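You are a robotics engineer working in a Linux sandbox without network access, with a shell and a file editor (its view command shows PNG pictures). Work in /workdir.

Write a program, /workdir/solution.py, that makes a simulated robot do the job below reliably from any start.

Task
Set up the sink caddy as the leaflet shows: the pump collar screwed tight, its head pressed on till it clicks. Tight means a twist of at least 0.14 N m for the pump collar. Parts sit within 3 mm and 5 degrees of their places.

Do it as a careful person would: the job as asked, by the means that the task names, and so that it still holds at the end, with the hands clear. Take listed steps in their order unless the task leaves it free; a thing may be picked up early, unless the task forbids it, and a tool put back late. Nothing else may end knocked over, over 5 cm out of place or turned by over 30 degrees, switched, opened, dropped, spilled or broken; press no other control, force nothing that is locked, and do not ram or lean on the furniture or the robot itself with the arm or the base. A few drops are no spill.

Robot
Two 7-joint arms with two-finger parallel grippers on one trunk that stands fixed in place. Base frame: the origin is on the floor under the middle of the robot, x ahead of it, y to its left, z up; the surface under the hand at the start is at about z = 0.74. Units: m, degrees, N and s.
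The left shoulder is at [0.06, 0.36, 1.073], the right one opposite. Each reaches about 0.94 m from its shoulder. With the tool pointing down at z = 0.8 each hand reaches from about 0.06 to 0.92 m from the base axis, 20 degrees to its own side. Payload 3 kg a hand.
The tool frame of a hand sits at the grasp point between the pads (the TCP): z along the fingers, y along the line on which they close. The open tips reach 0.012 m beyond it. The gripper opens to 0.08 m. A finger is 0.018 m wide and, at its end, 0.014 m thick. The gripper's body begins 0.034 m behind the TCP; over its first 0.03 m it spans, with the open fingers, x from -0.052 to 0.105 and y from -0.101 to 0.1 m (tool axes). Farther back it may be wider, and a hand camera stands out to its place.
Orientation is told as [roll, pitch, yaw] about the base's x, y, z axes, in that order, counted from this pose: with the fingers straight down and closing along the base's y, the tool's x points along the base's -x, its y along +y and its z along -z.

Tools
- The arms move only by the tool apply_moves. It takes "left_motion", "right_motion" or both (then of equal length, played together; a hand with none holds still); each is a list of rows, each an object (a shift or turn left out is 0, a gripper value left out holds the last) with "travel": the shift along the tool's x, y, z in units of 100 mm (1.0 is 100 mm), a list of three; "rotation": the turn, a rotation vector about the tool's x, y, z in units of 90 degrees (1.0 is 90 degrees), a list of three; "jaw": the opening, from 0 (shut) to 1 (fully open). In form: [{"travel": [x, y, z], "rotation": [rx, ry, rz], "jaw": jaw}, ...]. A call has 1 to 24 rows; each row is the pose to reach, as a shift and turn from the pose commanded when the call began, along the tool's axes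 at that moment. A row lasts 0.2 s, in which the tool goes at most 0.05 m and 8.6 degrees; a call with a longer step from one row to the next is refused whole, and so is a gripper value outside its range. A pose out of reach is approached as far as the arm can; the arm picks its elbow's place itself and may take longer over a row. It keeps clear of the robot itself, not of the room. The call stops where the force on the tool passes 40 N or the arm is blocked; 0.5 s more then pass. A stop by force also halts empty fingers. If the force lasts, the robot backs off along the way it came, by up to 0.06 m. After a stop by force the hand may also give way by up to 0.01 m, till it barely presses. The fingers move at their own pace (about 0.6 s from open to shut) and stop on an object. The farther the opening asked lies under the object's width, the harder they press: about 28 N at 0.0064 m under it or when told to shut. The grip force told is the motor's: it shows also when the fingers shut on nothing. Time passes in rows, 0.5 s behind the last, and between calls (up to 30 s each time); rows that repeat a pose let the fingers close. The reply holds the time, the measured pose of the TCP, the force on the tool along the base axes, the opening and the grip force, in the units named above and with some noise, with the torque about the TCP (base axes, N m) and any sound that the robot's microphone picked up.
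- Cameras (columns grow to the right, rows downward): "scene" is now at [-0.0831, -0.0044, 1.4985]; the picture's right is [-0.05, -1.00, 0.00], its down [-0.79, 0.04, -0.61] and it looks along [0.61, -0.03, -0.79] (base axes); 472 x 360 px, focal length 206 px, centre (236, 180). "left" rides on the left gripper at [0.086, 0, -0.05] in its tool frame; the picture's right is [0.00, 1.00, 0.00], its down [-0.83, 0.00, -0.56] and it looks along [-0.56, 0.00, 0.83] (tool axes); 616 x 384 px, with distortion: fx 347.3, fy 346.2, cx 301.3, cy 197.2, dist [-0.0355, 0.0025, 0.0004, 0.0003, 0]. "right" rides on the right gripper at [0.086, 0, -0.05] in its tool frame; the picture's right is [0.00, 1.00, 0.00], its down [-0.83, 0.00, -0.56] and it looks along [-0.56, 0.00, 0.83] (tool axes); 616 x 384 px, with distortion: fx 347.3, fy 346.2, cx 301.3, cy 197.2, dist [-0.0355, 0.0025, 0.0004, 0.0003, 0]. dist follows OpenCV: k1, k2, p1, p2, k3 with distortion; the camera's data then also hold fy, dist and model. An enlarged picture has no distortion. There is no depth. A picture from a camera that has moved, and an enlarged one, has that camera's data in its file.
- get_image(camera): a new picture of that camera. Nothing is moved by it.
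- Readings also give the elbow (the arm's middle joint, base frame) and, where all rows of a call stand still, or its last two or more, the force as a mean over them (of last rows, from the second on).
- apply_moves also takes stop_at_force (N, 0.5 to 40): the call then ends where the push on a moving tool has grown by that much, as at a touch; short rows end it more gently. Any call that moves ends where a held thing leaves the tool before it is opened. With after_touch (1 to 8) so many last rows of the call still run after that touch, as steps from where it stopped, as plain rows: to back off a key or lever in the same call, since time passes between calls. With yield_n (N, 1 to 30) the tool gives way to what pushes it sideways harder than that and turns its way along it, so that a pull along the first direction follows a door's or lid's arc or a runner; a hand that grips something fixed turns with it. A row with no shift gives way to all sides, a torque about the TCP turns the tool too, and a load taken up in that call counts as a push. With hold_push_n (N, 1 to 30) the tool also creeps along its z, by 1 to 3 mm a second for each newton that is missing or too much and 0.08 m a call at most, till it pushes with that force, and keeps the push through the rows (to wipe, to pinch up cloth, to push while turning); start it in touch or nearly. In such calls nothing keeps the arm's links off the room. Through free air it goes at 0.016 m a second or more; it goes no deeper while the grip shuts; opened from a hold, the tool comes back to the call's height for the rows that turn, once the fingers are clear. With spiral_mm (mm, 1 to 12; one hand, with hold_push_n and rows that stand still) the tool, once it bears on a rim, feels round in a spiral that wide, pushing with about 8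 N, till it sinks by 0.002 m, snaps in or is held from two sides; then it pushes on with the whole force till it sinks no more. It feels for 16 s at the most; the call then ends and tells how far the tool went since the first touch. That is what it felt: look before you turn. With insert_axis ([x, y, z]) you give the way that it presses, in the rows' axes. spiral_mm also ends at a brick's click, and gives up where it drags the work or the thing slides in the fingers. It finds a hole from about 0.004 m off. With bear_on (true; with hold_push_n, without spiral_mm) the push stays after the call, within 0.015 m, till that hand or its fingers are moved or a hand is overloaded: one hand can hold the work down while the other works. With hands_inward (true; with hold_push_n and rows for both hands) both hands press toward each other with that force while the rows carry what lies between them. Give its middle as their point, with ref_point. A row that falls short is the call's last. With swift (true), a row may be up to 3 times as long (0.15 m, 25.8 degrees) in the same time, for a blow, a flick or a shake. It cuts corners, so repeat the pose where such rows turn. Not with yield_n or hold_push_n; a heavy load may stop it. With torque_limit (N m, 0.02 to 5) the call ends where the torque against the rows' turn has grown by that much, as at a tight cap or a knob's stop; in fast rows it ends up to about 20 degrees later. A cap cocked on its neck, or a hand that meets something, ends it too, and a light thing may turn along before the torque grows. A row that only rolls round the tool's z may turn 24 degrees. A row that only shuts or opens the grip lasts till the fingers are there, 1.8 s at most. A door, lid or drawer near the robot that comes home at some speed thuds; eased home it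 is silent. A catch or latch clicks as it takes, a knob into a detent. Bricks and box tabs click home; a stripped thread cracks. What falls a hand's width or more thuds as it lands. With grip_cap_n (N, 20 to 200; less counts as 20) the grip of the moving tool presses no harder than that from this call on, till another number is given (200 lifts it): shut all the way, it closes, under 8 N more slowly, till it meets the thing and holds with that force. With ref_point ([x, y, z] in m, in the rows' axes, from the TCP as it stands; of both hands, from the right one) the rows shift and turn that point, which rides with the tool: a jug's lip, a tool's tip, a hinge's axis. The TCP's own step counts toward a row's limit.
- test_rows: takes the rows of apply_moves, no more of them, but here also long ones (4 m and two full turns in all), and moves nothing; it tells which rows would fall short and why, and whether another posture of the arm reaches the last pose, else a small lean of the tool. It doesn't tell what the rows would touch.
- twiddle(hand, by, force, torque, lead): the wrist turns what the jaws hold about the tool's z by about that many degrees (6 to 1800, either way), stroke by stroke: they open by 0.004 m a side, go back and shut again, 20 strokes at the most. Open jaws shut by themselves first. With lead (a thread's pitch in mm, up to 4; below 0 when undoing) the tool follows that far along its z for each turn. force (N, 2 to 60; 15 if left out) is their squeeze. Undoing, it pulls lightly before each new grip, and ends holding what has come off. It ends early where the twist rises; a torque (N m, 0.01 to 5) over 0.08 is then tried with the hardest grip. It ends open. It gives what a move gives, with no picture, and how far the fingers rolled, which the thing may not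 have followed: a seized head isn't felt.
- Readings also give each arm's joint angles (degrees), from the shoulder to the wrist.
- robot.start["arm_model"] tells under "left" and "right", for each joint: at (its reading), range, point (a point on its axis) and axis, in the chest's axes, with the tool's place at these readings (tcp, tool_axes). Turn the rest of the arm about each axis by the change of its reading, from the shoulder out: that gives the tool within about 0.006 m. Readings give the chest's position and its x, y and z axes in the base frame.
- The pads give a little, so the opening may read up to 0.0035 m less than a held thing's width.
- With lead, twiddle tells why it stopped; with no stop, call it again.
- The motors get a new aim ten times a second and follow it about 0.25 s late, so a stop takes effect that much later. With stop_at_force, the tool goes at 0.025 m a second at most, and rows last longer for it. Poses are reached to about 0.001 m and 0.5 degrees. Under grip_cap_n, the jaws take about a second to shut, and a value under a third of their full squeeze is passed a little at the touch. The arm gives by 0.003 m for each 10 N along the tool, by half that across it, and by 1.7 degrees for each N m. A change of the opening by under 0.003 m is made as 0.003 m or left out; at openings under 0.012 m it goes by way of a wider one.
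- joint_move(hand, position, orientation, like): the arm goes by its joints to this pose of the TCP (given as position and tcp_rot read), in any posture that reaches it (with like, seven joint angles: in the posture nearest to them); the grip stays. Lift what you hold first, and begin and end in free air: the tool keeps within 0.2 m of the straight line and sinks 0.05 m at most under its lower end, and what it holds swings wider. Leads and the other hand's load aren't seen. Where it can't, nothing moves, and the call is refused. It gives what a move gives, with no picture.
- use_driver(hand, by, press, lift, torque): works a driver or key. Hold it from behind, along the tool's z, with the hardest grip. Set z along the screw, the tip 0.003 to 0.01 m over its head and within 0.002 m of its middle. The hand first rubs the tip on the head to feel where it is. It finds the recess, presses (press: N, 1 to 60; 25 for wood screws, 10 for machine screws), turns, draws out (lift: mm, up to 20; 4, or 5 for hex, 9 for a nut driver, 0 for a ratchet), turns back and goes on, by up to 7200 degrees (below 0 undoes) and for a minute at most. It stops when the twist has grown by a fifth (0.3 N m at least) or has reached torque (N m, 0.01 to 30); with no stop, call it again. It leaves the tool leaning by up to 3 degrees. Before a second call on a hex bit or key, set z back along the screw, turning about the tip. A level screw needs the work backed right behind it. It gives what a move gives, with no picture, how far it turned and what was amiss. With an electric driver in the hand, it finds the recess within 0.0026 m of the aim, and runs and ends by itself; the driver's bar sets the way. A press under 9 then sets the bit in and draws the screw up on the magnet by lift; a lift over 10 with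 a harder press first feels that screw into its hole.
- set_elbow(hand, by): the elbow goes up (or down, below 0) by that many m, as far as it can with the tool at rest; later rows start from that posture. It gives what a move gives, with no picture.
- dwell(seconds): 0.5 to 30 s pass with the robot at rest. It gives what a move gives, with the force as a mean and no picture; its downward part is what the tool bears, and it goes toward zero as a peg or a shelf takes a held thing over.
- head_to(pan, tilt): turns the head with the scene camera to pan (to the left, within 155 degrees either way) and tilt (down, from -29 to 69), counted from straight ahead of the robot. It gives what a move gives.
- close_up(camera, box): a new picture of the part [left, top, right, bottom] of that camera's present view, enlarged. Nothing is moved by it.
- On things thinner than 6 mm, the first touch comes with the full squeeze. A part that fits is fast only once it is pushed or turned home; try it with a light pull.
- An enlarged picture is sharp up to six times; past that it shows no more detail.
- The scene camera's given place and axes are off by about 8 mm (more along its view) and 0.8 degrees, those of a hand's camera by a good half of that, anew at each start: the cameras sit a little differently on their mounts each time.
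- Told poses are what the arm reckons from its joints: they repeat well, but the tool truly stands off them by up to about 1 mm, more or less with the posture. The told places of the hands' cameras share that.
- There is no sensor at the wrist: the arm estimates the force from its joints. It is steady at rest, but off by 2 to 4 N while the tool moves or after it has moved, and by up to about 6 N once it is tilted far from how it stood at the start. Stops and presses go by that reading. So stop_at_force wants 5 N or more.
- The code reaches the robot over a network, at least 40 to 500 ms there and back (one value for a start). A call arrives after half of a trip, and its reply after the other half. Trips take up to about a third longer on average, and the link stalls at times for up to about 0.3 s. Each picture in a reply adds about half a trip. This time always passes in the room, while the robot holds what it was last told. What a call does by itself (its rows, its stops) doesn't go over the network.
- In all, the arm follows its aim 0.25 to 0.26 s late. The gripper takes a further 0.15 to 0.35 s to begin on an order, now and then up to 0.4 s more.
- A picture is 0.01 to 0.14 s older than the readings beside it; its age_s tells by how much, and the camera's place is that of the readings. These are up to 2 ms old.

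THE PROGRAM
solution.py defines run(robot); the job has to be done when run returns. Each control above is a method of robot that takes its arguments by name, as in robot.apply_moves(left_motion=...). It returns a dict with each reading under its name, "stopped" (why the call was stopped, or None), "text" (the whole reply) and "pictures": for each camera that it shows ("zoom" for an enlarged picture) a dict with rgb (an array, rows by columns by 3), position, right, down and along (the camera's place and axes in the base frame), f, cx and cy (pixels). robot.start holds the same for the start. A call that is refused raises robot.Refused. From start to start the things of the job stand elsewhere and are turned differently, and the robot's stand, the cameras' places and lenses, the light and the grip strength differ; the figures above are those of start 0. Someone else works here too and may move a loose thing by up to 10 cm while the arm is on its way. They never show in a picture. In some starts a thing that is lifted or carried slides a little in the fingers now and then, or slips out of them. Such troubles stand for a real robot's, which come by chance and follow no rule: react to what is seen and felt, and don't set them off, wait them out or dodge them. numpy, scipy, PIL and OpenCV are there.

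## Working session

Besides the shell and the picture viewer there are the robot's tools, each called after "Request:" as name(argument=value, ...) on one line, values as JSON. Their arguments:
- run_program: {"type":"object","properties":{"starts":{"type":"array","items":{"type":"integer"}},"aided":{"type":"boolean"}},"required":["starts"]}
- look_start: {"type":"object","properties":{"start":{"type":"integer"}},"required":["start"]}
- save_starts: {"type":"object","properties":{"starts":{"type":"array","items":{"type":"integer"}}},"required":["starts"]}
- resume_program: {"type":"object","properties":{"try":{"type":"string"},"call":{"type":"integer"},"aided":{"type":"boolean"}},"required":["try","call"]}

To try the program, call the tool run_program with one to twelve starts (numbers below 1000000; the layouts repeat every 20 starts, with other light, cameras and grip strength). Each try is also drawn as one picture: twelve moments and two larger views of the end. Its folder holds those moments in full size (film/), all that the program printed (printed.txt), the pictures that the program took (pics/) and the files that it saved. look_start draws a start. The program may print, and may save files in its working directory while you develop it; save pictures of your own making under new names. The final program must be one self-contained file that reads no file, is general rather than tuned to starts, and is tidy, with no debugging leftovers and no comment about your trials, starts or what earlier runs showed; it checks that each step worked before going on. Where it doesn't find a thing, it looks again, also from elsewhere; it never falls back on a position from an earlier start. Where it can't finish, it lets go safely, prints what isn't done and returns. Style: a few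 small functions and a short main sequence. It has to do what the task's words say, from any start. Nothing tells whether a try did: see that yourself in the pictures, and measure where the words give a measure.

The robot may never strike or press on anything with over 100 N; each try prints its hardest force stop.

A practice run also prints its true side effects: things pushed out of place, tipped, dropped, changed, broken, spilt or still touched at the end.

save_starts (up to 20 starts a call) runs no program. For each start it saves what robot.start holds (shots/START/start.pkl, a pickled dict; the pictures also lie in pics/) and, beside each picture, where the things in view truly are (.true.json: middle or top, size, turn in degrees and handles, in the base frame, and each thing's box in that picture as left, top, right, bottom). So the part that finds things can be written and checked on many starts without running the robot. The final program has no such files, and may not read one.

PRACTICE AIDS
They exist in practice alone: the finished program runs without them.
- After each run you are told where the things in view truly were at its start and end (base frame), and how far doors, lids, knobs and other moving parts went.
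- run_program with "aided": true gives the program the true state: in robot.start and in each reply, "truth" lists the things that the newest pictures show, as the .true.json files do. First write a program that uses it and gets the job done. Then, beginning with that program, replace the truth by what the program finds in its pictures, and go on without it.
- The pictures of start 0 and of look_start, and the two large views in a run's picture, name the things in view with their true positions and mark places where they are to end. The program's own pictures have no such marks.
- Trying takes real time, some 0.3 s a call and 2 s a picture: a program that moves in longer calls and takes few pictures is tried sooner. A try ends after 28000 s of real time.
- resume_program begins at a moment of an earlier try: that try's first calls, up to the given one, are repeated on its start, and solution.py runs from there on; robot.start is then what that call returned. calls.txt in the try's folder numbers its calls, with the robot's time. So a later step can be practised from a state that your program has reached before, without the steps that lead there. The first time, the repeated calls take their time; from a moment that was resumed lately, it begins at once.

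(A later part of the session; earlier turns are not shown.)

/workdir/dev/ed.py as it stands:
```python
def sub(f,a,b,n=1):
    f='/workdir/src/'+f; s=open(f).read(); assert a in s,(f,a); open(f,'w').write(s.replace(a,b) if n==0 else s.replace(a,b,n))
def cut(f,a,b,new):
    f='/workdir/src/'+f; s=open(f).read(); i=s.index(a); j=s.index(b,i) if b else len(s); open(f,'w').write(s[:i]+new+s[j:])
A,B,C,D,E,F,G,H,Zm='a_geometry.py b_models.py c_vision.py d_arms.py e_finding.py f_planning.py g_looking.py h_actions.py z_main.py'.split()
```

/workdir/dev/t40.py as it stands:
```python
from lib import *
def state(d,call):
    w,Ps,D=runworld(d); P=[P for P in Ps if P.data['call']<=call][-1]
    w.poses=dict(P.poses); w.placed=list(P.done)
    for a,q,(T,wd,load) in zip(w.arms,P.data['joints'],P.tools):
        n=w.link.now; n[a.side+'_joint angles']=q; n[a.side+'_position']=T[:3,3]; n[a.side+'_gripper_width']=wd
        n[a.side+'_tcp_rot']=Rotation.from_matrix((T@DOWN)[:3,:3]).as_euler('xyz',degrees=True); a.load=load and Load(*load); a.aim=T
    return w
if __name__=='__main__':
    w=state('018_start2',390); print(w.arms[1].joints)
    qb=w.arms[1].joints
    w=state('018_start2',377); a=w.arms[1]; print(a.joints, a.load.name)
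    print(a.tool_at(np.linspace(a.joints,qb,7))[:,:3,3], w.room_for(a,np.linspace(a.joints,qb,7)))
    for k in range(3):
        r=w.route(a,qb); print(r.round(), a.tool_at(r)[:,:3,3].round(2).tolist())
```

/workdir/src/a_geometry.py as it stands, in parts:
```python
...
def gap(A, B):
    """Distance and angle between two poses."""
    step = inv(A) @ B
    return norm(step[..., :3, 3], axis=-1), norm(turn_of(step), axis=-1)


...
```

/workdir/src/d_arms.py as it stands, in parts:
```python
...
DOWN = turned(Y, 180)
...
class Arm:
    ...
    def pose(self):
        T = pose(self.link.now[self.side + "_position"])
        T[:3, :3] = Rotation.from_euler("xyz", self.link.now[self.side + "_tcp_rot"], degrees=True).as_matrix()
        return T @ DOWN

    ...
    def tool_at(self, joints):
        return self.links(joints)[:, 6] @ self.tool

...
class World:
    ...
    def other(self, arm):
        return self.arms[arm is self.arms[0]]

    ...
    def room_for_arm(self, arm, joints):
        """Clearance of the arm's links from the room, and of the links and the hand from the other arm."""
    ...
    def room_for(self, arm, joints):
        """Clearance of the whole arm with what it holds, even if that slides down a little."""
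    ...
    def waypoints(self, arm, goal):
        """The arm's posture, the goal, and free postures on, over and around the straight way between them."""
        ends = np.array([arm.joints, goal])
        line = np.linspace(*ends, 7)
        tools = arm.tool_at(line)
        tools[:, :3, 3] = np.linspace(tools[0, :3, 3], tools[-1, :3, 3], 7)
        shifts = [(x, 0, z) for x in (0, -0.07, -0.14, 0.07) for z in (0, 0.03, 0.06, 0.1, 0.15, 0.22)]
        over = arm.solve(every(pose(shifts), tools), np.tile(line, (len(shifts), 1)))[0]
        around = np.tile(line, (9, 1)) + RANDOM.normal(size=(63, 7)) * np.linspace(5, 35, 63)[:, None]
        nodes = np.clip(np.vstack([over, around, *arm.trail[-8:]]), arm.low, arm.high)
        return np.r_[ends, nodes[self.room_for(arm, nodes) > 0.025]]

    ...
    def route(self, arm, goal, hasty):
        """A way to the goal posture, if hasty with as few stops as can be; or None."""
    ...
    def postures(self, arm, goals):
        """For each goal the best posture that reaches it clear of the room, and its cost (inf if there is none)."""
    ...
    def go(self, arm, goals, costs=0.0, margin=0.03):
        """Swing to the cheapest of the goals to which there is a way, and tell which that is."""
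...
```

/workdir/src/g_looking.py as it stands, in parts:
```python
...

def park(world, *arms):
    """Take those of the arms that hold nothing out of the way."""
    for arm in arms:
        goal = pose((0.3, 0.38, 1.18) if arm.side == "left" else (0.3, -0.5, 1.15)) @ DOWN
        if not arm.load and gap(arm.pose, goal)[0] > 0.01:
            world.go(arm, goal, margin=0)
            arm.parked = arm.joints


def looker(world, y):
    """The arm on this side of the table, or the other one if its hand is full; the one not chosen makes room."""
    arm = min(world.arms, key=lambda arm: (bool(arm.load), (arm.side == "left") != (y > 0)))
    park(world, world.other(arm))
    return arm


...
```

```bash
cd /workdir; grep -n "SCHEDULE" runs/027_start*/log.txt | cut -c1-160; echo; awk '/DROP/{f=1} f' runs/027_start18/log.txt | cut -c1-170 | grep -v "  fit" | head -120 | tail -90
```

```text
runs/027_start10/log.txt:1:   0.0 #0 SCHEDULE {'scourer': ['lift'], 'head': ['askew'], 'collar': ['askew']}
runs/027_start12/log.txt:1:   0.0 #0 SCHEDULE {'scourer': ['askew'], 'bottle': ['midway'], 'cup': ['askew']}
runs/027_start13/log.txt:1:   0.0 #0 SCHEDULE {'bottle': ['askew'], 'head': ['askew'], 'cup': ['lift']}
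runs/027_start14/log.txt:1:   0.0 #0 SCHEDULE {'bottle': ['askew'], 'head': ['askew'], 'collar': ['over']}
runs/027_start15/log.txt:1:   0.0 #0 SCHEDULE {'cup': ['over'], 'brush': ['lift'], 'bottle': ['askew']}
runs/027_start16/log.txt:1:   0.0 #0 SCHEDULE {'head': ['askew'], 'grid': ['over'], 'bottle': ['midway']}
runs/027_start17/log.txt:1:   0.0 #0 SCHEDULE {'scourer': ['lift'], 'brush': ['lift'], 'cup': ['midway']}
runs/027_start18/log.txt:1:   0.0 #0 SCHEDULE {'bottle': ['askew'], 'head': ['lift'], 'scourer': ['lift'], 'rail': ['askew']}
runs/027_start19/log.txt:1:   0.0 #0 SCHEDULE {'grid': ['midway'], 'bottle': ['midway'], 'head': ['lift']}
runs/027_start3/log.txt:1:   0.0 #0 SCHEDULE {'scourer': ['midway'], 'grid': ['over'], 'collar': ['lift']}
runs/027_start4/log.txt:1:   0.0 #0 SCHEDULE {'head': ['over'], 'cup': ['askew'], 'bottle': ['lift']}
runs/027_start7/log.txt:1:   0.0 #0 SCHEDULE {'collar': ['askew'], 'scourer': ['askew'], 'grid': ['over']}

 320.0 #147 DROP bottle askew
 321.5 #148     apply r 1  {'stop_at_force': 10} p [0.7321, -0.0341, 0.8836] F [-1.4, -2.0, -0.6] w 0.0499 28.8  
 322.6 #149     apply r 1 jaw  p [0.7322, -0.0341, 0.8837] F [-1.3, -2.1, 0.6] w 0.056 0.0  
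 326.0 #151     apply r 1 jaw  p [0.7322, -0.0342, 0.8836] F [-1.3, -2.1, 0.7] w 0.0 22.5  
 327.5 #152 TROUBLE the bottle slipped out of the fingers
 328.9 #153     apply r 1 jaw  p [0.7321, -0.0341, 0.8836] F [-1.4, -2.1, 0.7] w 0.063 0.0  
 330.3 #154     apply r 2  {'stop_at_force': 20} p [0.7318, -0.0341, 0.9034] F [-1.8, -0.7, 0.5] w 0.063 0.0  
 331.7 #155     apply r 2  {'stop_at_force': 20} p [0.7318, -0.0341, 0.9234] F [-2.1, -2.0, -0.7] w 0.063 0.0  
 333.8 #156     apply r 2  {'stop_at_force': 20} p [0.7322, -0.033, 0.9428] F [-2.5, -1.5, 1.4] w 0.063 0.1  
 336.1 #157     joint r 0   p [0.5965, -0.3775, 1.1542] F [-2.7, -1.8, 1.6] w 0.063 0.0  
 338.2 #158     joint r 0   p [0.3003, -0.5002, 1.1493] F [-1.3, 0.2, 1.5] w 0.063 0.1  
 338.2 #158 STOCK ['bottle']
 343.0 #159     joint l 0   p [0.5866, 0.3094, 1.0792] F [1.2, 1.6, 4.1] w 0.08 0.1  
 349.1 #162     joint l 0   p [0.5215, 0.2896, 1.0879] F [3.6, 2.5, 3.0] w 0.08 0.0  
 352.4 #165     joint l 0   p [0.5308, 0.0557, 1.0863] F [2.2, 0.4, 1.2] w 0.08 0.1  
 359.2 #168     joint l 0   p [0.6088, 0.0889, 1.0825] F [0.5, 0.5, 2.8] w 0.08 0.1  
 364.4 #171     joint l 0   p [0.2999, 0.3797, 1.18] F [2.3, 0.7, 1.8] w 0.08 0.1  
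 366.6 #172     joint r 0   p [0.4921, -0.4083, 1.1353] F [-4.3, -1.7, 1.1] w 0.063 0.1  
 368.8 #173     joint r 0   p [0.5989, -0.1568, 1.0701] F [-4.0, -0.5, 1.8] w 0.063 0.1  
 374.7 #176     joint r 0   p [0.5193, -0.1499, 1.0776] F [-3.3, -1.8, 0.0] w 0.063 0.1  
 377.2 #179     joint r 0   p [0.5545, -0.1046, 1.1861] F [-2.5, -3.3, 0.5] w 0.063 0.0  
 396.1 #182     joint r 0   p [0.4706, -0.3721, 1.1922] F [-2.4, -1.8, 0.4] w 0.063 0.1  
 397.4 #183     joint r 0   p [0.2998, -0.5001, 1.1502] F [-1.5, -0.2, 0.2] w 0.063 0.1  
 400.3 #184     joint l 0   p [0.5269, 0.2396, 1.2273] F [3.3, 0.8, 2.5] w 0.08 0.1  
 402.6 #185     joint l 0   p [0.6803, 0.0289, 1.0667] F [2.1, -0.1, 0.6] w 0.08 0.1  
 406.6 #188     joint l 0   p [0.5879, -0.1293, 1.0267] F [0.5, -0.6, 3.6] w 0.08 0.0  
 413.8 #191     joint l 0   p [0.7517, 0.0017, 1.0901] F [1.9, 0.4, 3.0] w 0.08 0.0  
 415.4 #192     joint l 0   p [0.7841, 0.0274, 1.068] F [0.9, 0.2, 1.7] w 0.08 0.0  
 416.5 #194   find bottle 0.51 [0.7387, -0.1076, 0.7645] lean 89
 416.5 #194 SURE bottle
 431.8 #195     joint l 0   p [0.5819, 0.2528, 1.2247] F [2.5, 0.6, 3.2] w 0.08 0.1  
 434.3 #196     joint l 0   p [0.2998, 0.3803, 1.18] F [2.9, 0.0, 3.3] w 0.08 0.0  
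 437.6 #197     joint r 0   p [0.6139, -0.1977, 1.0163] F [-2.4, -0.9, 0.4] w 0.063 0.0  
 442.5 #201     joint r 0   p [0.6066, -0.026, 1.0166] F [-1.2, -0.3, -0.4] w 0.063 0.0  
 443.6 #204 STOCK done
 446.1 #205     joint r 0   p [0.5214, -0.3542, 1.1493] F [-2.1, -1.0, 0.7] w 0.063 0.0  
 448.1 #206     joint r 0   p [0.2995, -0.4996, 1.1503] F [-2.9, -0.7, 0.5] w 0.063 0.0  
 448.1 #206 PLAN bottle right w 50 tilt 29/60 insert  2s
 450.8 #207     apply r 1 jaw  p [0.2999, -0.4995, 1.1503] F [-2.9, -0.7, 0.4] w 0.063 0.1  
 453.0 #208     joint r 0   p [0.5907, -0.4016, 1.0633] F [-3.7, -1.3, -0.4] w 0.063 0.1  
 455.3 #209     joint r 0   p [0.7426, -0.162, 0.8254] F [-2.6, -1.9, -1.9] w 0.063 0.0  
 457.7 #213     apply r 2   p [0.741, -0.1494, 0.8096] F [-2.6, -2.1, -0.7] w 0.063 0.1  
 460.3 #214     apply r 2  {'stop_at_force': 8} p [0.7399, -0.1268, 0.7652] F [-2.5, -2.0, -0.3] w 0.063 0.0  
 462.0 #215     apply r 1 jaw  p [0.7398, -0.127, 0.765] F [-1.4, -1.6, 0.3] w 0.0499 29.2  
 465.1 #217     apply r 5   p [0.7399, -0.1271, 0.8397] F [-1.5, 1.8, -1.5] w 0.0499 28.9  
 468.6 #221     joint r 0   p [0.6727, -0.1385, 0.894] F [-2.5, -0.4, -1.2] w 0.0499 29.0  
 469.9 #222     joint r 0   p [0.6277, -0.1463, 0.9097] F [-1.8, -1.7, 0.3] w 0.0499 29.0  
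 471.0 #223     joint r 0   p [0.6049, -0.1495, 0.8874] F [-3.1, -2.2, -1.5] w 0.0499 29.1  
 476.7 #227     joint l 0   p [0.2357, 0.3309, 0.9972] F [2.8, -0.2, 4.0] w 0.08 0.1  
 476.7 #227 REFUSED joint_move [0.1285, 0.3726, 0.9461] [26.0, 9.0, 30.0, 168.0, -19.0, 105.0, 4.0]
 478.1 #228     joint l 0   p [0.1974, 0.2441, 0.9845] F [0.1, 1.1, 6.8] w 0.08 0.1  
 479.4 #229     joint l 0   p [0.2293, 0.1587, 0.9726] F [-1.2, 3.1, 5.1] w 0.08 0.0  
 480.8 #230     joint l 0   p [0.1907, 0.0729, 0.9609] F [-1.3, 3.7, 6.8] w 0.08 0.1  
 482.1 #231     joint l 0   p [0.2231, -0.0128, 0.9479] F [-1.1, 1.4, 5.1] w 0.08 0.1  
 483.7 #232     joint l 0   p [0.3944, -0.099, 0.9363] F [-2.8, 1.0, 7.5] w 0.08 0.2  
 484.9 #233     joint l 0   p [0.4266, -0.1843, 0.9234] F [-1.1, 2.0, 4.9] w 0.08 0.1  
 492.8 #237     apply r 2  {'stop_at_force': 10} p [0.606, -0.1528, 0.8459] F [-2.3, -1.7, -0.6] w 0.0499 28.8  
 493.6 #238     joint r 0   p [0.606, -0.1526, 0.8462] F [-2.1, -1.7, -0.5] w 0.0499 28.7  
 497.8 #242     joint l 0   p [0.4339, -0.1855, 0.8984] F [-0.9, 0.5, 4.5] w 0.08 0.1  
 503.4 #246     joint l 0   p [0.5268, -0.2383, 0.8981] F [-2.3, 2.4, 6.7] w 0.08 0.1  
 504.4 #247     joint l 0   p [0.4612, -0.2483, 0.8989] F [-0.4, 1.5, 6.6] w 0.08 0.1  
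 513.4 #251     joint r 0   p [0.6057, -0.1523, 0.8458] F [-1.6, -1.0, -1.7] w 0.0499 28.9  
 515.0 #252     apply r 5  {'stop_at_force': 6} p [0.6058, -0.1521, 0.8394] F [0.5, -0.8, -3.2] w 0.0499 28.2  
 516.2 #253     apply r 3  {'stop_at_force': 6} p [0.6058, -0.1518, 0.8283] F [-3.4, -2.4, -0.9] w 0.0499 29.3  
 518.0 #254     apply r 7  {'stop_at_force': 6} p [0.6063, -0.1519, 0.8231] F [-1.8, -3.2, 1.1] w 0.0499 29.0  the force on the tool changed by as much as was asked 
 518.0 #254 short bottle 0.9
 520.4 #260 home bottle True [0.5, 0.1, 0.3] [0.2, -0.0, 0.5]
 522.8 #261     apply r 1 jaw  p [0.6063, -0.1518, 0.8231] F [-1.5, -3.1, 0.9] w 0.063 0.0  
 524.3 #262     apply r 5   p [0.6015, -0.0907, 0.8567] F [-0.7, -3.4, 2.5] w 0.063 0.0  
 528.1 #266     joint l 0   p [0.4536, -0.2329, 0.8369] F [-1.2, 1.0, 6.5] w 0.08 0.0  
 529.7 #267     joint l 0   p [0.4629, -0.247, 0.8784] F [-2.3, 1.5, 5.7] w 0.08 0.1  
 532.8 #273 HOME bottle True [0.0, 0.5, 0.2] [-0.2, 0.0, 1.5]
 532.8 #273 noway no way for the left arm
 532.8 #273 noway no way for the left arm
 532.8 #273 noway no way for the left arm
 532.8 #273 noway no way for the left arm
 532.8 #273 noway no way for the left arm
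 532.8 #273 noway no way for the left arm
 532.8 #273 noway no way for the left arm
 532.8 #273 noway no way for the left arm
 532.8 #273 noway no way for the left arm
 532.8 #273 noway no way for the left arm
 532.8 #273 END ['bottle'] set() cpu 376 MB 321
```

```bash
cd /workdir/dev; export OPENBLAS_NUM_THREADS=1; cat > t72.py <<'EOF'
from t40 import *
w=state('027_start18',273)
for a,p in zip(w.arms,[(0.3,0.38,1.18),(0.3,-0.5,1.15)]):
    print(a.side,a.joints,w.room_for(a,a.joints),w.room_for_arm(a,a.joints))
    q,c=w.postures(a,pose(p)@DOWN)
    for k in range(3):
        t=time.time(); r=w.route(a,q[0],True); print(None if r is None else a.tool_at(np.array(r))[:,:3,3].round(2).tolist(),round(time.time()-t))
EOF
python3 t72.py
```

```text
left [ 85.6  76.2 -25.1  51.3 -56.   95.  -57.2] [0.0439] [0.0439]
None 4
None 3
None 3
right [ 39.8  49.6   1.3  82.7 -45.5  94.5 -35.5] [0.0292] [0.0439]
[[0.3, -0.5, 1.15]] 0
[[0.3, -0.5, 1.15]] 0
[[0.3, -0.5, 1.15]] 0
```

View /workdir/runs/027_start18/film.png

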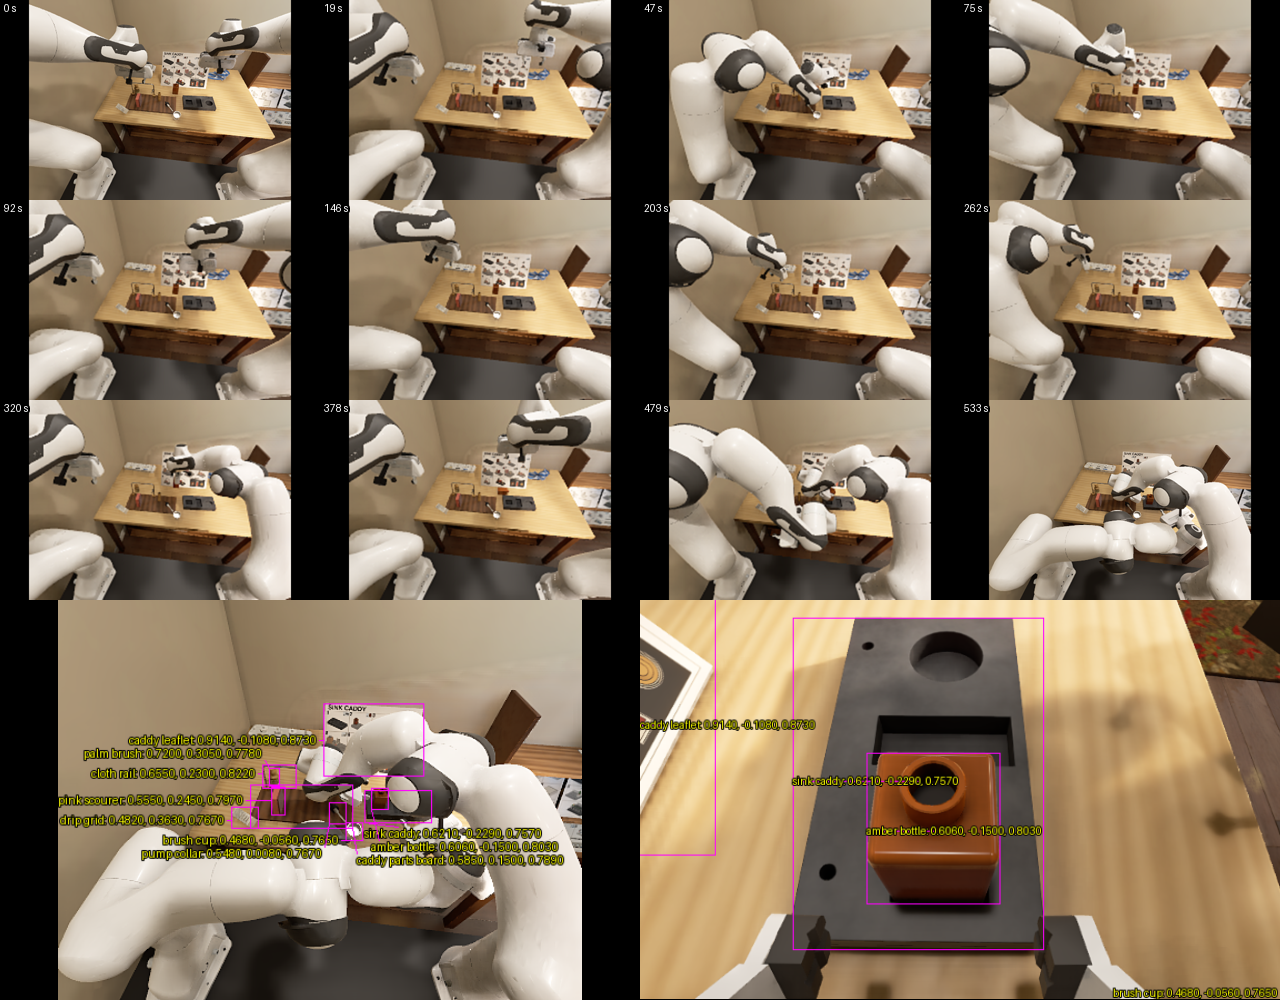

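```bash
cd /workdir/dev; python3 - <<'EOF'
from ed import *
cut(G,'def park','def looker','''def park(world, *arms):
    """Take those of the arms that hold nothing out of the way; one may have to wait for the other."""
    for attempt, arm in product(range(2), arms):
        goal = pose((0.3, 0.38, 1.18) if arm.side == "left" else (0.3, -0.5, 1.15)) @ DOWN
        with suppress(() if attempt else NoWay):
            if not arm.load and gap(arm.pose, goal)[0] > 0.01:
                world.go(arm, goal, margin=0)
                arm.parked = arm.joints


''')
sub(D,'arm.trail[-8:]','arm.trail[-20:]')
EOF
cd ..; awk '/DROP collar/{f=1} f' runs/027_start14/log.txt | cut -c1-170 | grep -v "joint\|fit [^c]\|fit c[au]" | head -70
```

```text
 538.2 #271 DROP collar over
 539.8 #272     apply r 1 jaw  p [0.4215, -0.0917, 0.9795] F [1.7, 1.2, -0.5] w 0.0386 0.0  {'heard': 'thud'}
 542.7 #274     apply r 1 jaw  p [0.4215, -0.0917, 0.9795] F [1.7, 1.1, -0.5] w 0.0 28.8  
 544.4 #275 TROUBLE the collar slipped out of the fingers
 545.8 #276     apply r 1 jaw  p [0.4215, -0.0917, 0.9795] F [1.7, 1.1, -0.5] w 0.0455 0.1  
 547.3 #277     apply r 2  {'stop_at_force': 20} p [0.4386, -0.0888, 0.9898] F [3.3, 1.5, 0.0] w 0.0455 0.0  
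 548.8 #278     apply r 2  {'stop_at_force': 20} p [0.4557, -0.0855, 0.9998] F [2.1, 0.7, 0.8] w 0.0455 0.0  
 553.5 #280 STOCK ['collar']
 584.7 #303   fit collar 87-93 0.07 d [-1.5, 0.2, 0.0] [-0.1, 0.9, -0.0] at [0.4161, -0.0922, 0.954] lean 1.0
 620.0 #313   fit collar 87-96 0.15 d [0.6, 0.6, 0.1] [0.3, -0.1, 0.2] at [0.8851, 0.2888, 0.7609] lean 98.2
 620.0 #313   fit collar 87-96 0.24 d [-1.1, -0.1, -0.6] [-1.9, 1.0, 1.5] at [0.9016, 0.3995, 0.7616] lean 103.5
 620.0 #313   fit collar 87-96 0.17 d [-0.4, -0.7, -0.4] [0.4, -0.2, 0.6] at [0.8894, 0.353, 0.7595] lean 97.8
 620.0 #313   fit collar 87-96 0.57 d [-0.4, -0.4, -0.9] [-0.2, 0.2, 0.1] at [0.4179, -0.0929, 0.8314] lean 0.3
 620.0 #313   fit collar 87-96 0.08 d [-1.3, 0.2, -0.3] [0.4, 0.5, -0.0] at [0.4163, -0.0922, 0.9537] lean 0.8
 620.0 #313   fit collar 87-96 0.15 d [-0.8, -0.1, 0.0] [0.6, 0.0, -0.1] at [0.4111, -0.1086, 0.8564] lean 8.7
 620.0 #313   fit collar 87-96 0.11 d [0.5, 0.2, 0.2] [0.1, -0.0, 0.1] at [0.3981, -0.0874, 0.9763] lean 5.9
 620.0 #313   find collar 0.24 [0.9016, 0.3995, 0.7616] lean 104
 620.0 #313 SURE collar
 643.6 #323   fit collar 97-100 0.22 d [0.7, 0.6, 0.0] [-0.0, 0.1, 0.4] at [0.9023, 0.4001, 0.7616] lean 103.6
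 643.6 #323   fit collar 87-100 0.31 d [-0.0, 0.9, -0.3] [0.1, -2.1, -0.2] at [0.949, 0.0659, 0.7555] lean 90.5
 643.6 #323   fit collar 87-100 0.25 d [-0.1, 0.5, -0.2] [-0.1, -0.4, -1.2] at [0.9272, 0.0683, 0.7549] lean 86.2
 643.6 #323   fit collar 87-100 0.22 d [-0.4, 0.6, -0.3] [-0.7, -1.2, -0.2] at [0.9392, 0.0816, 0.7554] lean 88.3
 643.6 #323   fit collar 87-100 0.23 d [-0.1, 0.1, -0.1] [-0.9, -0.0, -0.8] at [0.9022, 0.4002, 0.7615] lean 104.4
 643.6 #323   fit collar 87-100 0.18 d [0.4, 0.1, 0.4] [-0.5, 0.3, 1.1] at [0.8873, 0.3806, 0.7739] lean 98.7
 643.6 #323   find collar 0.31 [0.949, 0.0659, 0.7555] lean 91
 643.6 #323 noway no way for the left arm
 643.6 #323 noway no way for the left arm
 643.6 #323 noway no way for the left arm
 643.6 #323 noway no way for the left arm
 643.6 #323 TROUBLE the collar was not found
 643.6 #323 STOCK done
 663.1 #325 TROUBLE the collar was not found
 663.1 #325 STOCK ['collar']
 694.6 #348   fit collar 101-107 0.00 d [0.0, 0.0, 0.0] [-0.0, 0.0, 0.0] at [0.949, 0.0659, 0.7555] lean 90.5
 724.1 #357   find leaflet 0.29 [0.7473, -0.0306, 0.8731] lean 0
 724.1 #357   fit collar 101-110 0.17 d [-0.4, -0.1, -0.1] [-0.5, -0.1, 1.1] at [0.8888, 0.3458, 0.761] lean 98.0
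 724.1 #357   fit collar 101-110 0.27 d [0.6, -0.8, -0.2] [-0.7, -0.2, -1.6] at [0.8999, 0.3993, 0.763] lean 103.2
 724.1 #357   fit collar 101-110 0.16 d [-0.5, 0.3, -0.1] [1.2, -0.1, -1.1] at [0.888, 0.363, 0.7581] lean 95.3
 724.1 #357   fit collar 101-110 0.65 d [-0.1, 0.2, -0.8] [0.3, -0.2, -0.1] at [0.4182, -0.0923, 0.8315] lean 0.4
 724.1 #357   fit collar 101-110 0.00 d [0.0, 0.0, 0.0] [-0.0, 0.0, 0.0] at [0.949, 0.0659, 0.7555] lean 90.5
 724.1 #357   fit collar 101-110 0.18 d [-0.9, 0.7, 0.0] [-0.6, -0.8, 0.5] at [0.4201, -0.1118, 0.828] lean 11.2
 724.1 #357   fit collar 101-110 0.00 d [0.0, 0.0, 0.0] [-0.0, -0.0, 0.0] at [0.929, 0.0728, 0.7616] lean 92.9
 724.1 #357   find collar 0.27 [0.8999, 0.3993, 0.763] lean 103
 724.1 #357 SURE collar
 755.5 #367   fit collar 111-114 0.15 d [1.1, 0.1, -0.1] [-0.6, 0.0, -0.6] at [0.901, 0.3994, 0.7629] lean 103.8
 755.5 #367   fit collar 101-114 0.30 d [-0.1, -0.0, 0.4] [0.5, -1.8, 1.9] at [0.8923, 0.0823, 0.7547] lean 80.9
 755.5 #367   fit collar 101-114 0.28 d [-0.7, 0.5, -0.0] [-0.1, -0.1, 1.3] at [0.9068, 0.0674, 0.754] lean 82.4
 755.5 #367   fit collar 101-114 0.25 d [-0.2, -0.2, -0.1] [-0.1, 0.0, 1.5] at [0.895, 0.0662, 0.7559] lean 88.6
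 755.5 #367   fit collar 101-114 0.18 d [0.3, 0.8, -0.5] [-0.4, 0.1, -0.5] at [0.9013, 0.4002, 0.7624] lean 104.2
 755.5 #367   fit collar 101-114 0.19 d [-0.0, -1.2, -0.2] [-0.7, 0.5, 2.6] at [0.9026, 0.3945, 0.7605] lean 99.0
 755.5 #367   find collar 0.30 [0.8923, 0.0823, 0.7547] lean 81
 755.5 #367 noway no way for the left arm
 755.5 #367 noway no way for the left arm
 755.5 #367 noway no way for the left arm
 755.5 #367 noway no way for the left arm
 755.5 #367 TROUBLE the collar was not found
 755.5 #367 STOCK done
 777.5 #369 TROUBLE the collar was not found
 777.5 #369 STOCK ['collar']
 808.5 #392   fit collar 115-121 0.00 d [0.0, 0.0, 0.0] [0.0, 0.0, 0.0] at [0.8923, 0.0823, 0.7547] lean 80.9
 839.1 #401   find leaflet 0.33 [0.7486, -0.0368, 0.873] lean 0
 839.1 #401   fit collar 115-124 0.21 d [-0.9, 0.3, -0.1] [-0.9, 0.5, 1.7] at [0.9025, 0.4037, 0.7599] lean 98.2
 839.1 #401   fit collar 115-124 0.15 d [-0.4, -0.1, -0.1] [-0.2, 0.0, 1.0] at [0.8838, 0.3588, 0.7564] lean 89.8
 839.1 #401   fit collar 115-124 0.25 d [-0.4, -0.2, -0.1] [0.8, -0.0, 0.7] at [0.8937, 0.4258, 0.7542] lean 83.9
 839.1 #401   fit collar 115-124 0.64 d [-0.1, 0.3, -0.9] [0.5, -0.1, 0.2] at [0.4183, -0.0921, 0.8314] lean 0.5
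 839.1 #401   fit collar 115-124 0.00 d [0.0, 0.0, 0.0] [0.0, 0.0, 0.0] at [0.8923, 0.0823, 0.7547] lean 80.9
 839.1 #401   fit collar 115-124 0.15 d [0.2, 0.3, 0.8] [0.1, 0.6, 0.0] at [0.42, -0.1093, 0.8565] lean 8.0
 839.1 #401   fit collar 115-124 0.00 d [0.0, 0.0, 0.0] [-0.0, 0.0, -0.0] at [0.8851, 0.0623, 0.7586] lean 82.2
 839.1 #401   find collar 0.21 [0.9025, 0.4037, 0.7599] lean 98
 839.1 #401 SURE collar
```

```bash
cd /workdir; awk '/PLAN collar/{f=1} f' runs/027_start17/log.txt | cut -c1-170 | grep -v "fit [^c]\|fit c[au]" | grep -v "joint . 0   p \[[0-9.]*, [-0-9.]*, 1\." | head -110
```

```text
 340.3 #188 PLAN collar right w 33 tilt 15/90 insert  18s
 359.6 #189     apply r 1 jaw  p [0.2998, -0.5, 1.1503] F [2.0, 1.2, -0.6] w 0.0461 0.1  
 364.4 #191     joint r 0   p [0.7288, 0.0811, 0.8325] F [-0.4, 0.0, 0.7] w 0.0461 0.1  
 365.4 #194   fit collar 69-69 0.71 d [-0.4, -1.3, -0.0] [0.7, 0.2, 0.3] at [0.7425, 0.108, 0.7567] lean 90.6
 366.8 #195     apply r 2   p [0.7345, 0.0802, 0.8125] F [-1.1, 0.3, 1.4] w 0.0461 0.1  
 369.4 #196     apply r 2  {'stop_at_force': 8} p [0.7465, 0.0835, 0.7641] F [0.7, 1.1, -0.5] w 0.0461 0.1  
 371.1 #197     apply r 1 jaw  p [0.7464, 0.0836, 0.7642] F [0.7, 1.1, -0.1] w 0.0316 32.6  
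 373.8 #199     apply r 5   p [0.7462, 0.0841, 0.8188] F [2.2, 0.9, 0.2] w 0.0217 0.1  the held thing left the tool 
 375.4 #200 TROUBLE the collar slipped out of the fingers
 376.6 #201     apply r 1 jaw  p [0.7461, 0.084, 0.8189] F [2.2, 0.6, 0.4] w 0.0465 0.1  
 378.0 #202     apply r 2  {'stop_at_force': 20} p [0.7411, 0.0823, 0.8379] F [1.4, 1.7, -1.0] w 0.0465 0.0  
 379.3 #203     apply r 2  {'stop_at_force': 20} p [0.7364, 0.0813, 0.8569] F [0.4, 1.0, -0.3] w 0.0465 0.0  
 385.5 #205 STOCK ['collar']
 425.6 #229   fit collar 70-76 0.06 d [0.0, 0.2, 0.0] [1.4, 0.3, 2.7] at [0.7421, 0.1086, 0.8114] lean 92.1
 462.0 #241     joint l 0   p [0.6133, 0.2957, 0.9671] F [-0.3, -1.5, 1.4] w 0.0799 0.0  
 463.1 #243   fit collar 70-79 0.46 d [0.4, 0.5, -0.8] [-1.1, 0.3, 0.1] at [0.7271, 0.1272, 0.7568] lean 91.0
 463.1 #243   fit collar 70-79 0.23 d [-0.5, -2.9, 0.1] [-3.4, -0.7, -0.3] at [0.5901, -0.1618, 0.8323] lean 3.4
 463.1 #243   fit collar 70-79 0.08 d [1.0, 0.5, 0.3] [1.0, 0.2, 1.3] at [0.7431, 0.1089, 0.8116] lean 91.7
 463.1 #243   fit collar 70-79 0.21 d [-1.4, -0.5, -0.8] [-0.2, 1.9, 0.1] at [0.5787, -0.1413, 0.8535] lean 12.5
 463.1 #243   fit collar 70-79 0.11 d [-0.2, -0.1, 0.4] [1.3, 0.1, -2.9] at [0.7219, 0.1243, 0.7998] lean 91.9
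 463.1 #243   find collar 0.46 [0.7271, 0.1272, 0.7568] lean 91
 463.1 #243 SURE collar
 487.4 #252     joint l 0   p [0.6003, 0.308, 0.9567] F [-0.8, -2.5, 1.1] w 0.0799 0.1  
 488.5 #255   fit collar 80-83 0.63 d [0.7, 0.0, -0.3] [-0.9, -0.2, -0.2] at [0.7278, 0.1273, 0.7565] lean 90.1
 488.5 #255 STOCK done
 492.0 #256 PLAN collar left w 18 tilt 15/45 set down [0.4943, -0.41] 38s
 523.2 #257     apply l 1 jaw  p [0.2999, 0.3797, 1.1803] F [-1.3, 0.5, 1.8] w 0.0302 0.0  
 528.2 #259     joint l 0   p [0.7485, 0.1003, 0.8446] F [-0.8, -2.7, 1.1] w 0.0302 0.0  
 529.3 #262   fit collar 85-85 0.72 d [0.0, 0.1, 0.0] [0.1, -0.0, -0.0] at [0.7278, 0.1274, 0.7566] lean 90.2
 530.8 #263     apply l 2   p [0.7429, 0.1011, 0.8253] F [0.3, -2.6, 1.1] w 0.0302 0.0  
 533.3 #264     apply l 2  {'stop_at_force': 8} p [0.7299, 0.1032, 0.7769] F [0.1, -0.9, 2.0] w 0.0302 0.1  
 534.5 #265     apply l 1 jaw  p [0.7302, 0.1029, 0.7772] F [0.1, -0.8, 1.6] w 0.0182 33.3  
 537.7 #267     apply l 5   p [0.7305, 0.103, 0.852] F [0.2, -0.9, 0.6] w 0.0182 32.9  
 538.7 #270   fit collar 86-87 0.73 d [0.2, -0.2, -0.0] [-0.8, -0.4, 0.1] at [0.7285, 0.127, 0.8316] lean 89.4
 538.7 #270   fit collar 86-87 0.74 d [-1.8, 0.1, 2.9] [-0.2, 1.7, 0.5] at [0.7288, 0.127, 0.8311] lean 89.8
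 543.0 #271     joint l 0   p [0.5146, -0.0632, 0.84] F [0.3, -1.8, 1.0] w 0.0182 33.2  
 544.1 #272     joint l 0   p [0.4769, -0.1464, 0.8346] F [-0.2, 0.1, 1.5] w 0.0182 33.1  
 545.3 #273     joint l 0   p [0.5088, -0.2292, 0.8588] F [-1.0, -1.2, 0.6] w 0.0182 32.9  
 547.2 #274     joint l 0   p [0.5028, -0.395, 0.8465] F [-0.6, -1.1, 0.0] w 0.0182 32.8  
 548.1 #275     joint l 0   p [0.5034, -0.3955, 0.8167] F [0.6, -4.2, 1.1] w 0.0182 32.9  
 549.2 #278   fit collar 88-89 0.72 d [-0.1, -0.1, 0.2] [-0.1, -0.1, -0.1] at [0.4796, -0.4101, 0.8013] lean 89.3
 549.2 #278   fit collar 88-89 0.72 d [-0.0, -0.2, 1.4] [-0.8, -0.4, -0.2] at [0.4797, -0.4101, 0.8011] lean 89.7
 552.5 #279     apply l 5  {'stop_at_force': 6} p [0.5037, -0.3949, 0.8097] F [1.0, -2.6, 1.4] w 0.0182 33.4  
 554.9 #280     apply l 9  {'stop_at_force': 6} p [0.5032, -0.3954, 0.7772] F [-0.4, -2.9, -0.7] w 0.0182 33.1  
 557.0 #281     apply l 7  {'stop_at_force': 6} p [0.5032, -0.3957, 0.7716] F [-1.1, -3.3, -0.3] w 0.0182 33.0  the force on the tool changed by as much as was asked 
 557.0 #281 short collar 0.5
 558.0 #282     apply l 1 jaw  p [0.5032, -0.3958, 0.7716] F [-1.2, -3.2, -0.2] w 0.0302 0.2  
 559.5 #283     apply l 5   p [0.5046, -0.3456, 0.8204] F [-0.3, -1.4, -0.4] w 0.0302 0.1  
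 559.5 #283 SURE collar
 567.4 #286     joint r 0   p [0.4567, -0.3958, 0.9383] F [1.9, -0.9, -0.3] w 0.0465 0.0  
 574.0 #290     joint r 0   p [0.5483, -0.459, 0.9189] F [0.9, 1.6, -0.5] w 0.0465 0.0  
 575.1 #293   fit collar 90-93 0.15 d [0.1, 0.2, 0.3] [0.2, -0.9, 1.2] at [0.4791, -0.4103, 0.7567] lean 88.9
 575.1 #293   fit collar 90-93 0.66 d [0.2, -0.0, -0.8] [-0.2, -0.9, -0.7] at [0.4773, -0.4238, 0.7561] lean 90.6
 575.1 #293   fit collar 90-93 0.12 d [0.6, 0.3, -0.0] [-0.0, -0.2, 1.8] at [0.38, 0.0422, 0.7589] lean 95.6
 575.1 #293   fit collar 90-93 0.14 d [0.7, -0.2, -0.3] [-0.2, -0.1, -0.5] at [0.3822, 0.0017, 0.7535] lean 81.0
 575.1 #293   fit collar 90-93 0.15 d [-0.0, -0.0, 0.1] [0.2, -0.1, 0.1] at [0.4791, -0.4103, 0.7569] lean 88.7
 575.1 #293   fit collar 90-93 0.66 d [-0.4, 0.4, -1.5] [-0.2, -2.1, -0.6] at [0.4773, -0.4239, 0.7565] lean 90.7
 575.1 #293   find collar 0.66 [0.4773, -0.4238, 0.7561] lean 91
 581.8 #294     joint r 0   p [0.5598, -0.4411, 0.9182] F [1.2, -1.8, -1.1] w 0.0465 0.1  
 589.1 #298     joint r 0   p [0.4831, -0.3694, 0.9308] F [1.6, -1.2, -2.0] w 0.0465 0.1  
 590.2 #301   fit collar 94-97 0.65 d [-0.5, -0.0, -0.4] [-0.2, -0.6, -0.1] at [0.4768, -0.4238, 0.7557] lean 90.0
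 593.3 #302 PLAN collar right w 33 tilt 30/60 insert  18s
 611.9 #303     apply r 1 jaw  p [0.2999, -0.5, 1.1497] F [2.5, 0.1, -0.7] w 0.0465 0.1  
 615.1 #304     joint r 0   p [0.5386, -0.4234, 0.8196] F [0.9, -3.0, -0.7] w 0.0465 0.1  
 616.1 #306   fit collar 98-98 0.67 d [0.8, -0.2, -0.0] [0.0, -0.2, -0.1] at [0.4776, -0.424, 0.7557] lean 89.8
 617.3 #307     apply r 2   p [0.5291, -0.4238, 0.8024] F [0.8, -1.1, -1.7] w 0.0465 0.0  
 619.9 #308     apply r 2  {'stop_at_force': 8} p [0.504, -0.4242, 0.7593] F [-0.3, -2.0, -0.7] w 0.0465 0.0  
 621.6 #309     apply r 1 jaw  p [0.5038, -0.4242, 0.759] F [-0.4, -2.0, -0.9] w 0.0318 33.1  
 624.7 #311     apply r 5   p [0.5039, -0.4244, 0.8348] F [0.4, -0.4, -3.7] w 0.0 25.3  the held thing left the tool 
 626.3 #312 TROUBLE the collar slipped out of the fingers
 627.5 #313     apply r 1 jaw  p [0.5038, -0.4244, 0.8347] F [0.4, -0.1, -3.6] w 0.0462 0.0  
 628.8 #314     apply r 2  {'stop_at_force': 20} p [0.5141, -0.4239, 0.8526] F [-0.8, -1.1, -2.6] w 0.0462 0.1  
 630.2 #315     apply r 2  {'stop_at_force': 20} p [0.5236, -0.4242, 0.8699] F [-0.4, -0.4, -1.6] w 0.0462 0.0  
 633.1 #316 STOCK ['collar']
 672.8 #340   fit collar 99-105 0.03 d [-0.6, 0.0, 0.1] [-0.0, -0.6, 0.1] at [0.477, -0.4242, 0.8315] lean 89.2
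 690.7 #341     joint r 0   p [0.452, -0.4354, 0.9523] F [0.6, -2.0, -2.2] w 0.0462 0.2  
 702.7 #349   fit collar 99-108 0.14 d [1.0, -0.6, 0.1] [0.2, -0.2, 0.9] at [0.3805, 0.1286, 0.7591] lean 95.8
 702.7 #349   fit collar 99-108 0.15 d [0.6, -0.4, -0.3] [0.8, -0.4, 1.8] at [0.3796, 0.1771, 0.7598] lean 98.8
 702.7 #349   fit collar 99-108 0.14 d [-0.0, 0.0, -0.1] [-0.6, -0.3, 0.4] at [0.3793, 0.2345, 0.7562] lean 90.3
 702.7 #349   fit collar 99-108 0.25 d [-0.0, 0.5, -0.4] [-0.7, -0.3, -0.1] at [0.5906, -0.1584, 0.8318] lean 0.8
 702.7 #349   fit collar 99-108 0.04 d [-0.8, -0.0, 0.0] [-0.0, 0.9, 0.7] at [0.4767, -0.4243, 0.8314] lean 90.7
 702.7 #349   fit collar 99-108 0.19 d [0.5, -1.1, 0.1] [-1.1, -1.1, -0.1] at [0.5925, -0.14, 0.8508] lean 6.5
 702.7 #349   fit collar 99-108 0.08 d [-0.0, -0.3, -0.1] [0.1, -0.6, 0.1] at [0.4575, -0.4046, 0.8553] lean 81.2
 702.7 #349   find collar 0.14 [0.3805, 0.1286, 0.7591] lean 96
 702.7 #349 SURE collar
 728.0 #358   fit collar 109-112 0.22 d [2.0, 1.0, -0.1] [1.2, -0.2, -1.2] at [0.3825, 0.1296, 0.759] lean 97.0
 728.0 #358   fit collar 99-112 0.09 d [-0.2, -0.5, -0.1] [1.3, -0.2, 1.0] at [0.383, 0.4481, 0.755] lean 87.0
 728.0 #358   fit collar 99-112 0.11 d [0.2, 0.7, -0.4] [1.5, 0.4, -0.3] at [0.3795, -0.0102, 0.7537] lean 80.4
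 728.0 #358   fit collar 99-112 0.17 d [0.2, 0.2, -0.7] [0.5, -0.3, 0.9] at [0.3807, 0.1295, 0.7576] lean 95.3
 728.0 #358   fit collar 99-112 0.17 d [0.1, -0.1, -0.2] [0.4, -0.0, -0.4] at [0.3826, 0.1295, 0.7589] lean 97.4
 728.0 #358   fit collar 99-112 0.17 d [1.2, 0.2, -0.2] [1.5, -0.4, 0.1] at [0.3825, 0.1305, 0.7591] lean 97.5
 728.0 #358   find collar 0.17 [0.3807, 0.1295, 0.7576] lean 95
 749.2 #366   fit collar 113-116 0.16 d [0.4, -0.4, -0.4] [1.1, -0.6, 2.7] at [0.3812, 0.129, 0.7572] lean 96.6
 749.2 #366   fit collar 99-116 0.12 d [-1.2, 0.1, -1.0] [-0.6, -0.2, -0.3] at [0.38, -0.2166, 0.7535] lean 83.8
 749.2 #366   fit collar 99-116 0.10 d [0.8, 0.6, -0.1] [1.3, -0.3, 1.1] at [0.3804, 0.4477, 0.7569] lean 92.6
 749.2 #366   fit collar 99-116 0.11 d [0.5, 0.0, -0.5] [0.8, 0.2, -0.4] at [0.3796, -0.0208, 0.754] lean 82.5
 749.2 #366   fit collar 99-116 0.17 d [-0.7, 0.5, 0.1] [-2.2, 0.2, 1.8] at [0.3805, 0.1296, 0.7574] lean 94.3
 749.2 #366   fit collar 99-116 0.16 d [0.6, -0.1, -0.3] [1.1, -0.3, 0.5] at [0.3824, 0.1301, 0.7582] lean 96.8
 749.2 #366   find collar 0.16 [0.3824, 0.1301, 0.7582] lean 97
 776.0 #374   fit collar 117-120 0.18 d [-1.6, -0.4, 0.3] [0.4, -0.3, 1.4] at [0.3808, 0.1297, 0.7584] lean 97.3
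 776.0 #374   fit collar 99-120 0.11 d [0.3, 0.2, -0.1] [1.2, 0.4, -0.8] at [0.3795, -0.017, 0.7549] lean 83.9
 776.0 #374   fit collar 99-120 0.12 d [-0.0, -0.0, 0.5] [0.8, 0.2, -0.9] at [0.3823, -0.2258, 0.7547] lean 81.9
 776.0 #374   fit collar 99-120 0.10 d [0.5, 0.0, -0.2] [0.3, -0.0, 0.5] at [0.3804, 0.4447, 0.7543] lean 84.5
 776.0 #374   fit collar 99-120 0.17 d [0.2, 0.2, -0.4] [-0.5, -0.1, 0.7] at [0.381, 0.1299, 0.758] lean 96.8
 776.0 #374   fit collar 99-120 0.16 d [0.7, 0.3, -0.9] [-2.0, 0.3, 1.1] at [0.38, 0.1253, 0.7564] lean 93.2
 776.0 #374   find collar 0.17 [0.381, 0.1299, 0.758] lean 97
 776.0 #374 TROUBLE the collar was not found
 776.0 #374 STOCK done
 803.1 #376 TROUBLE the collar was not found
 803.1 #376 STOCK ['collar']
```

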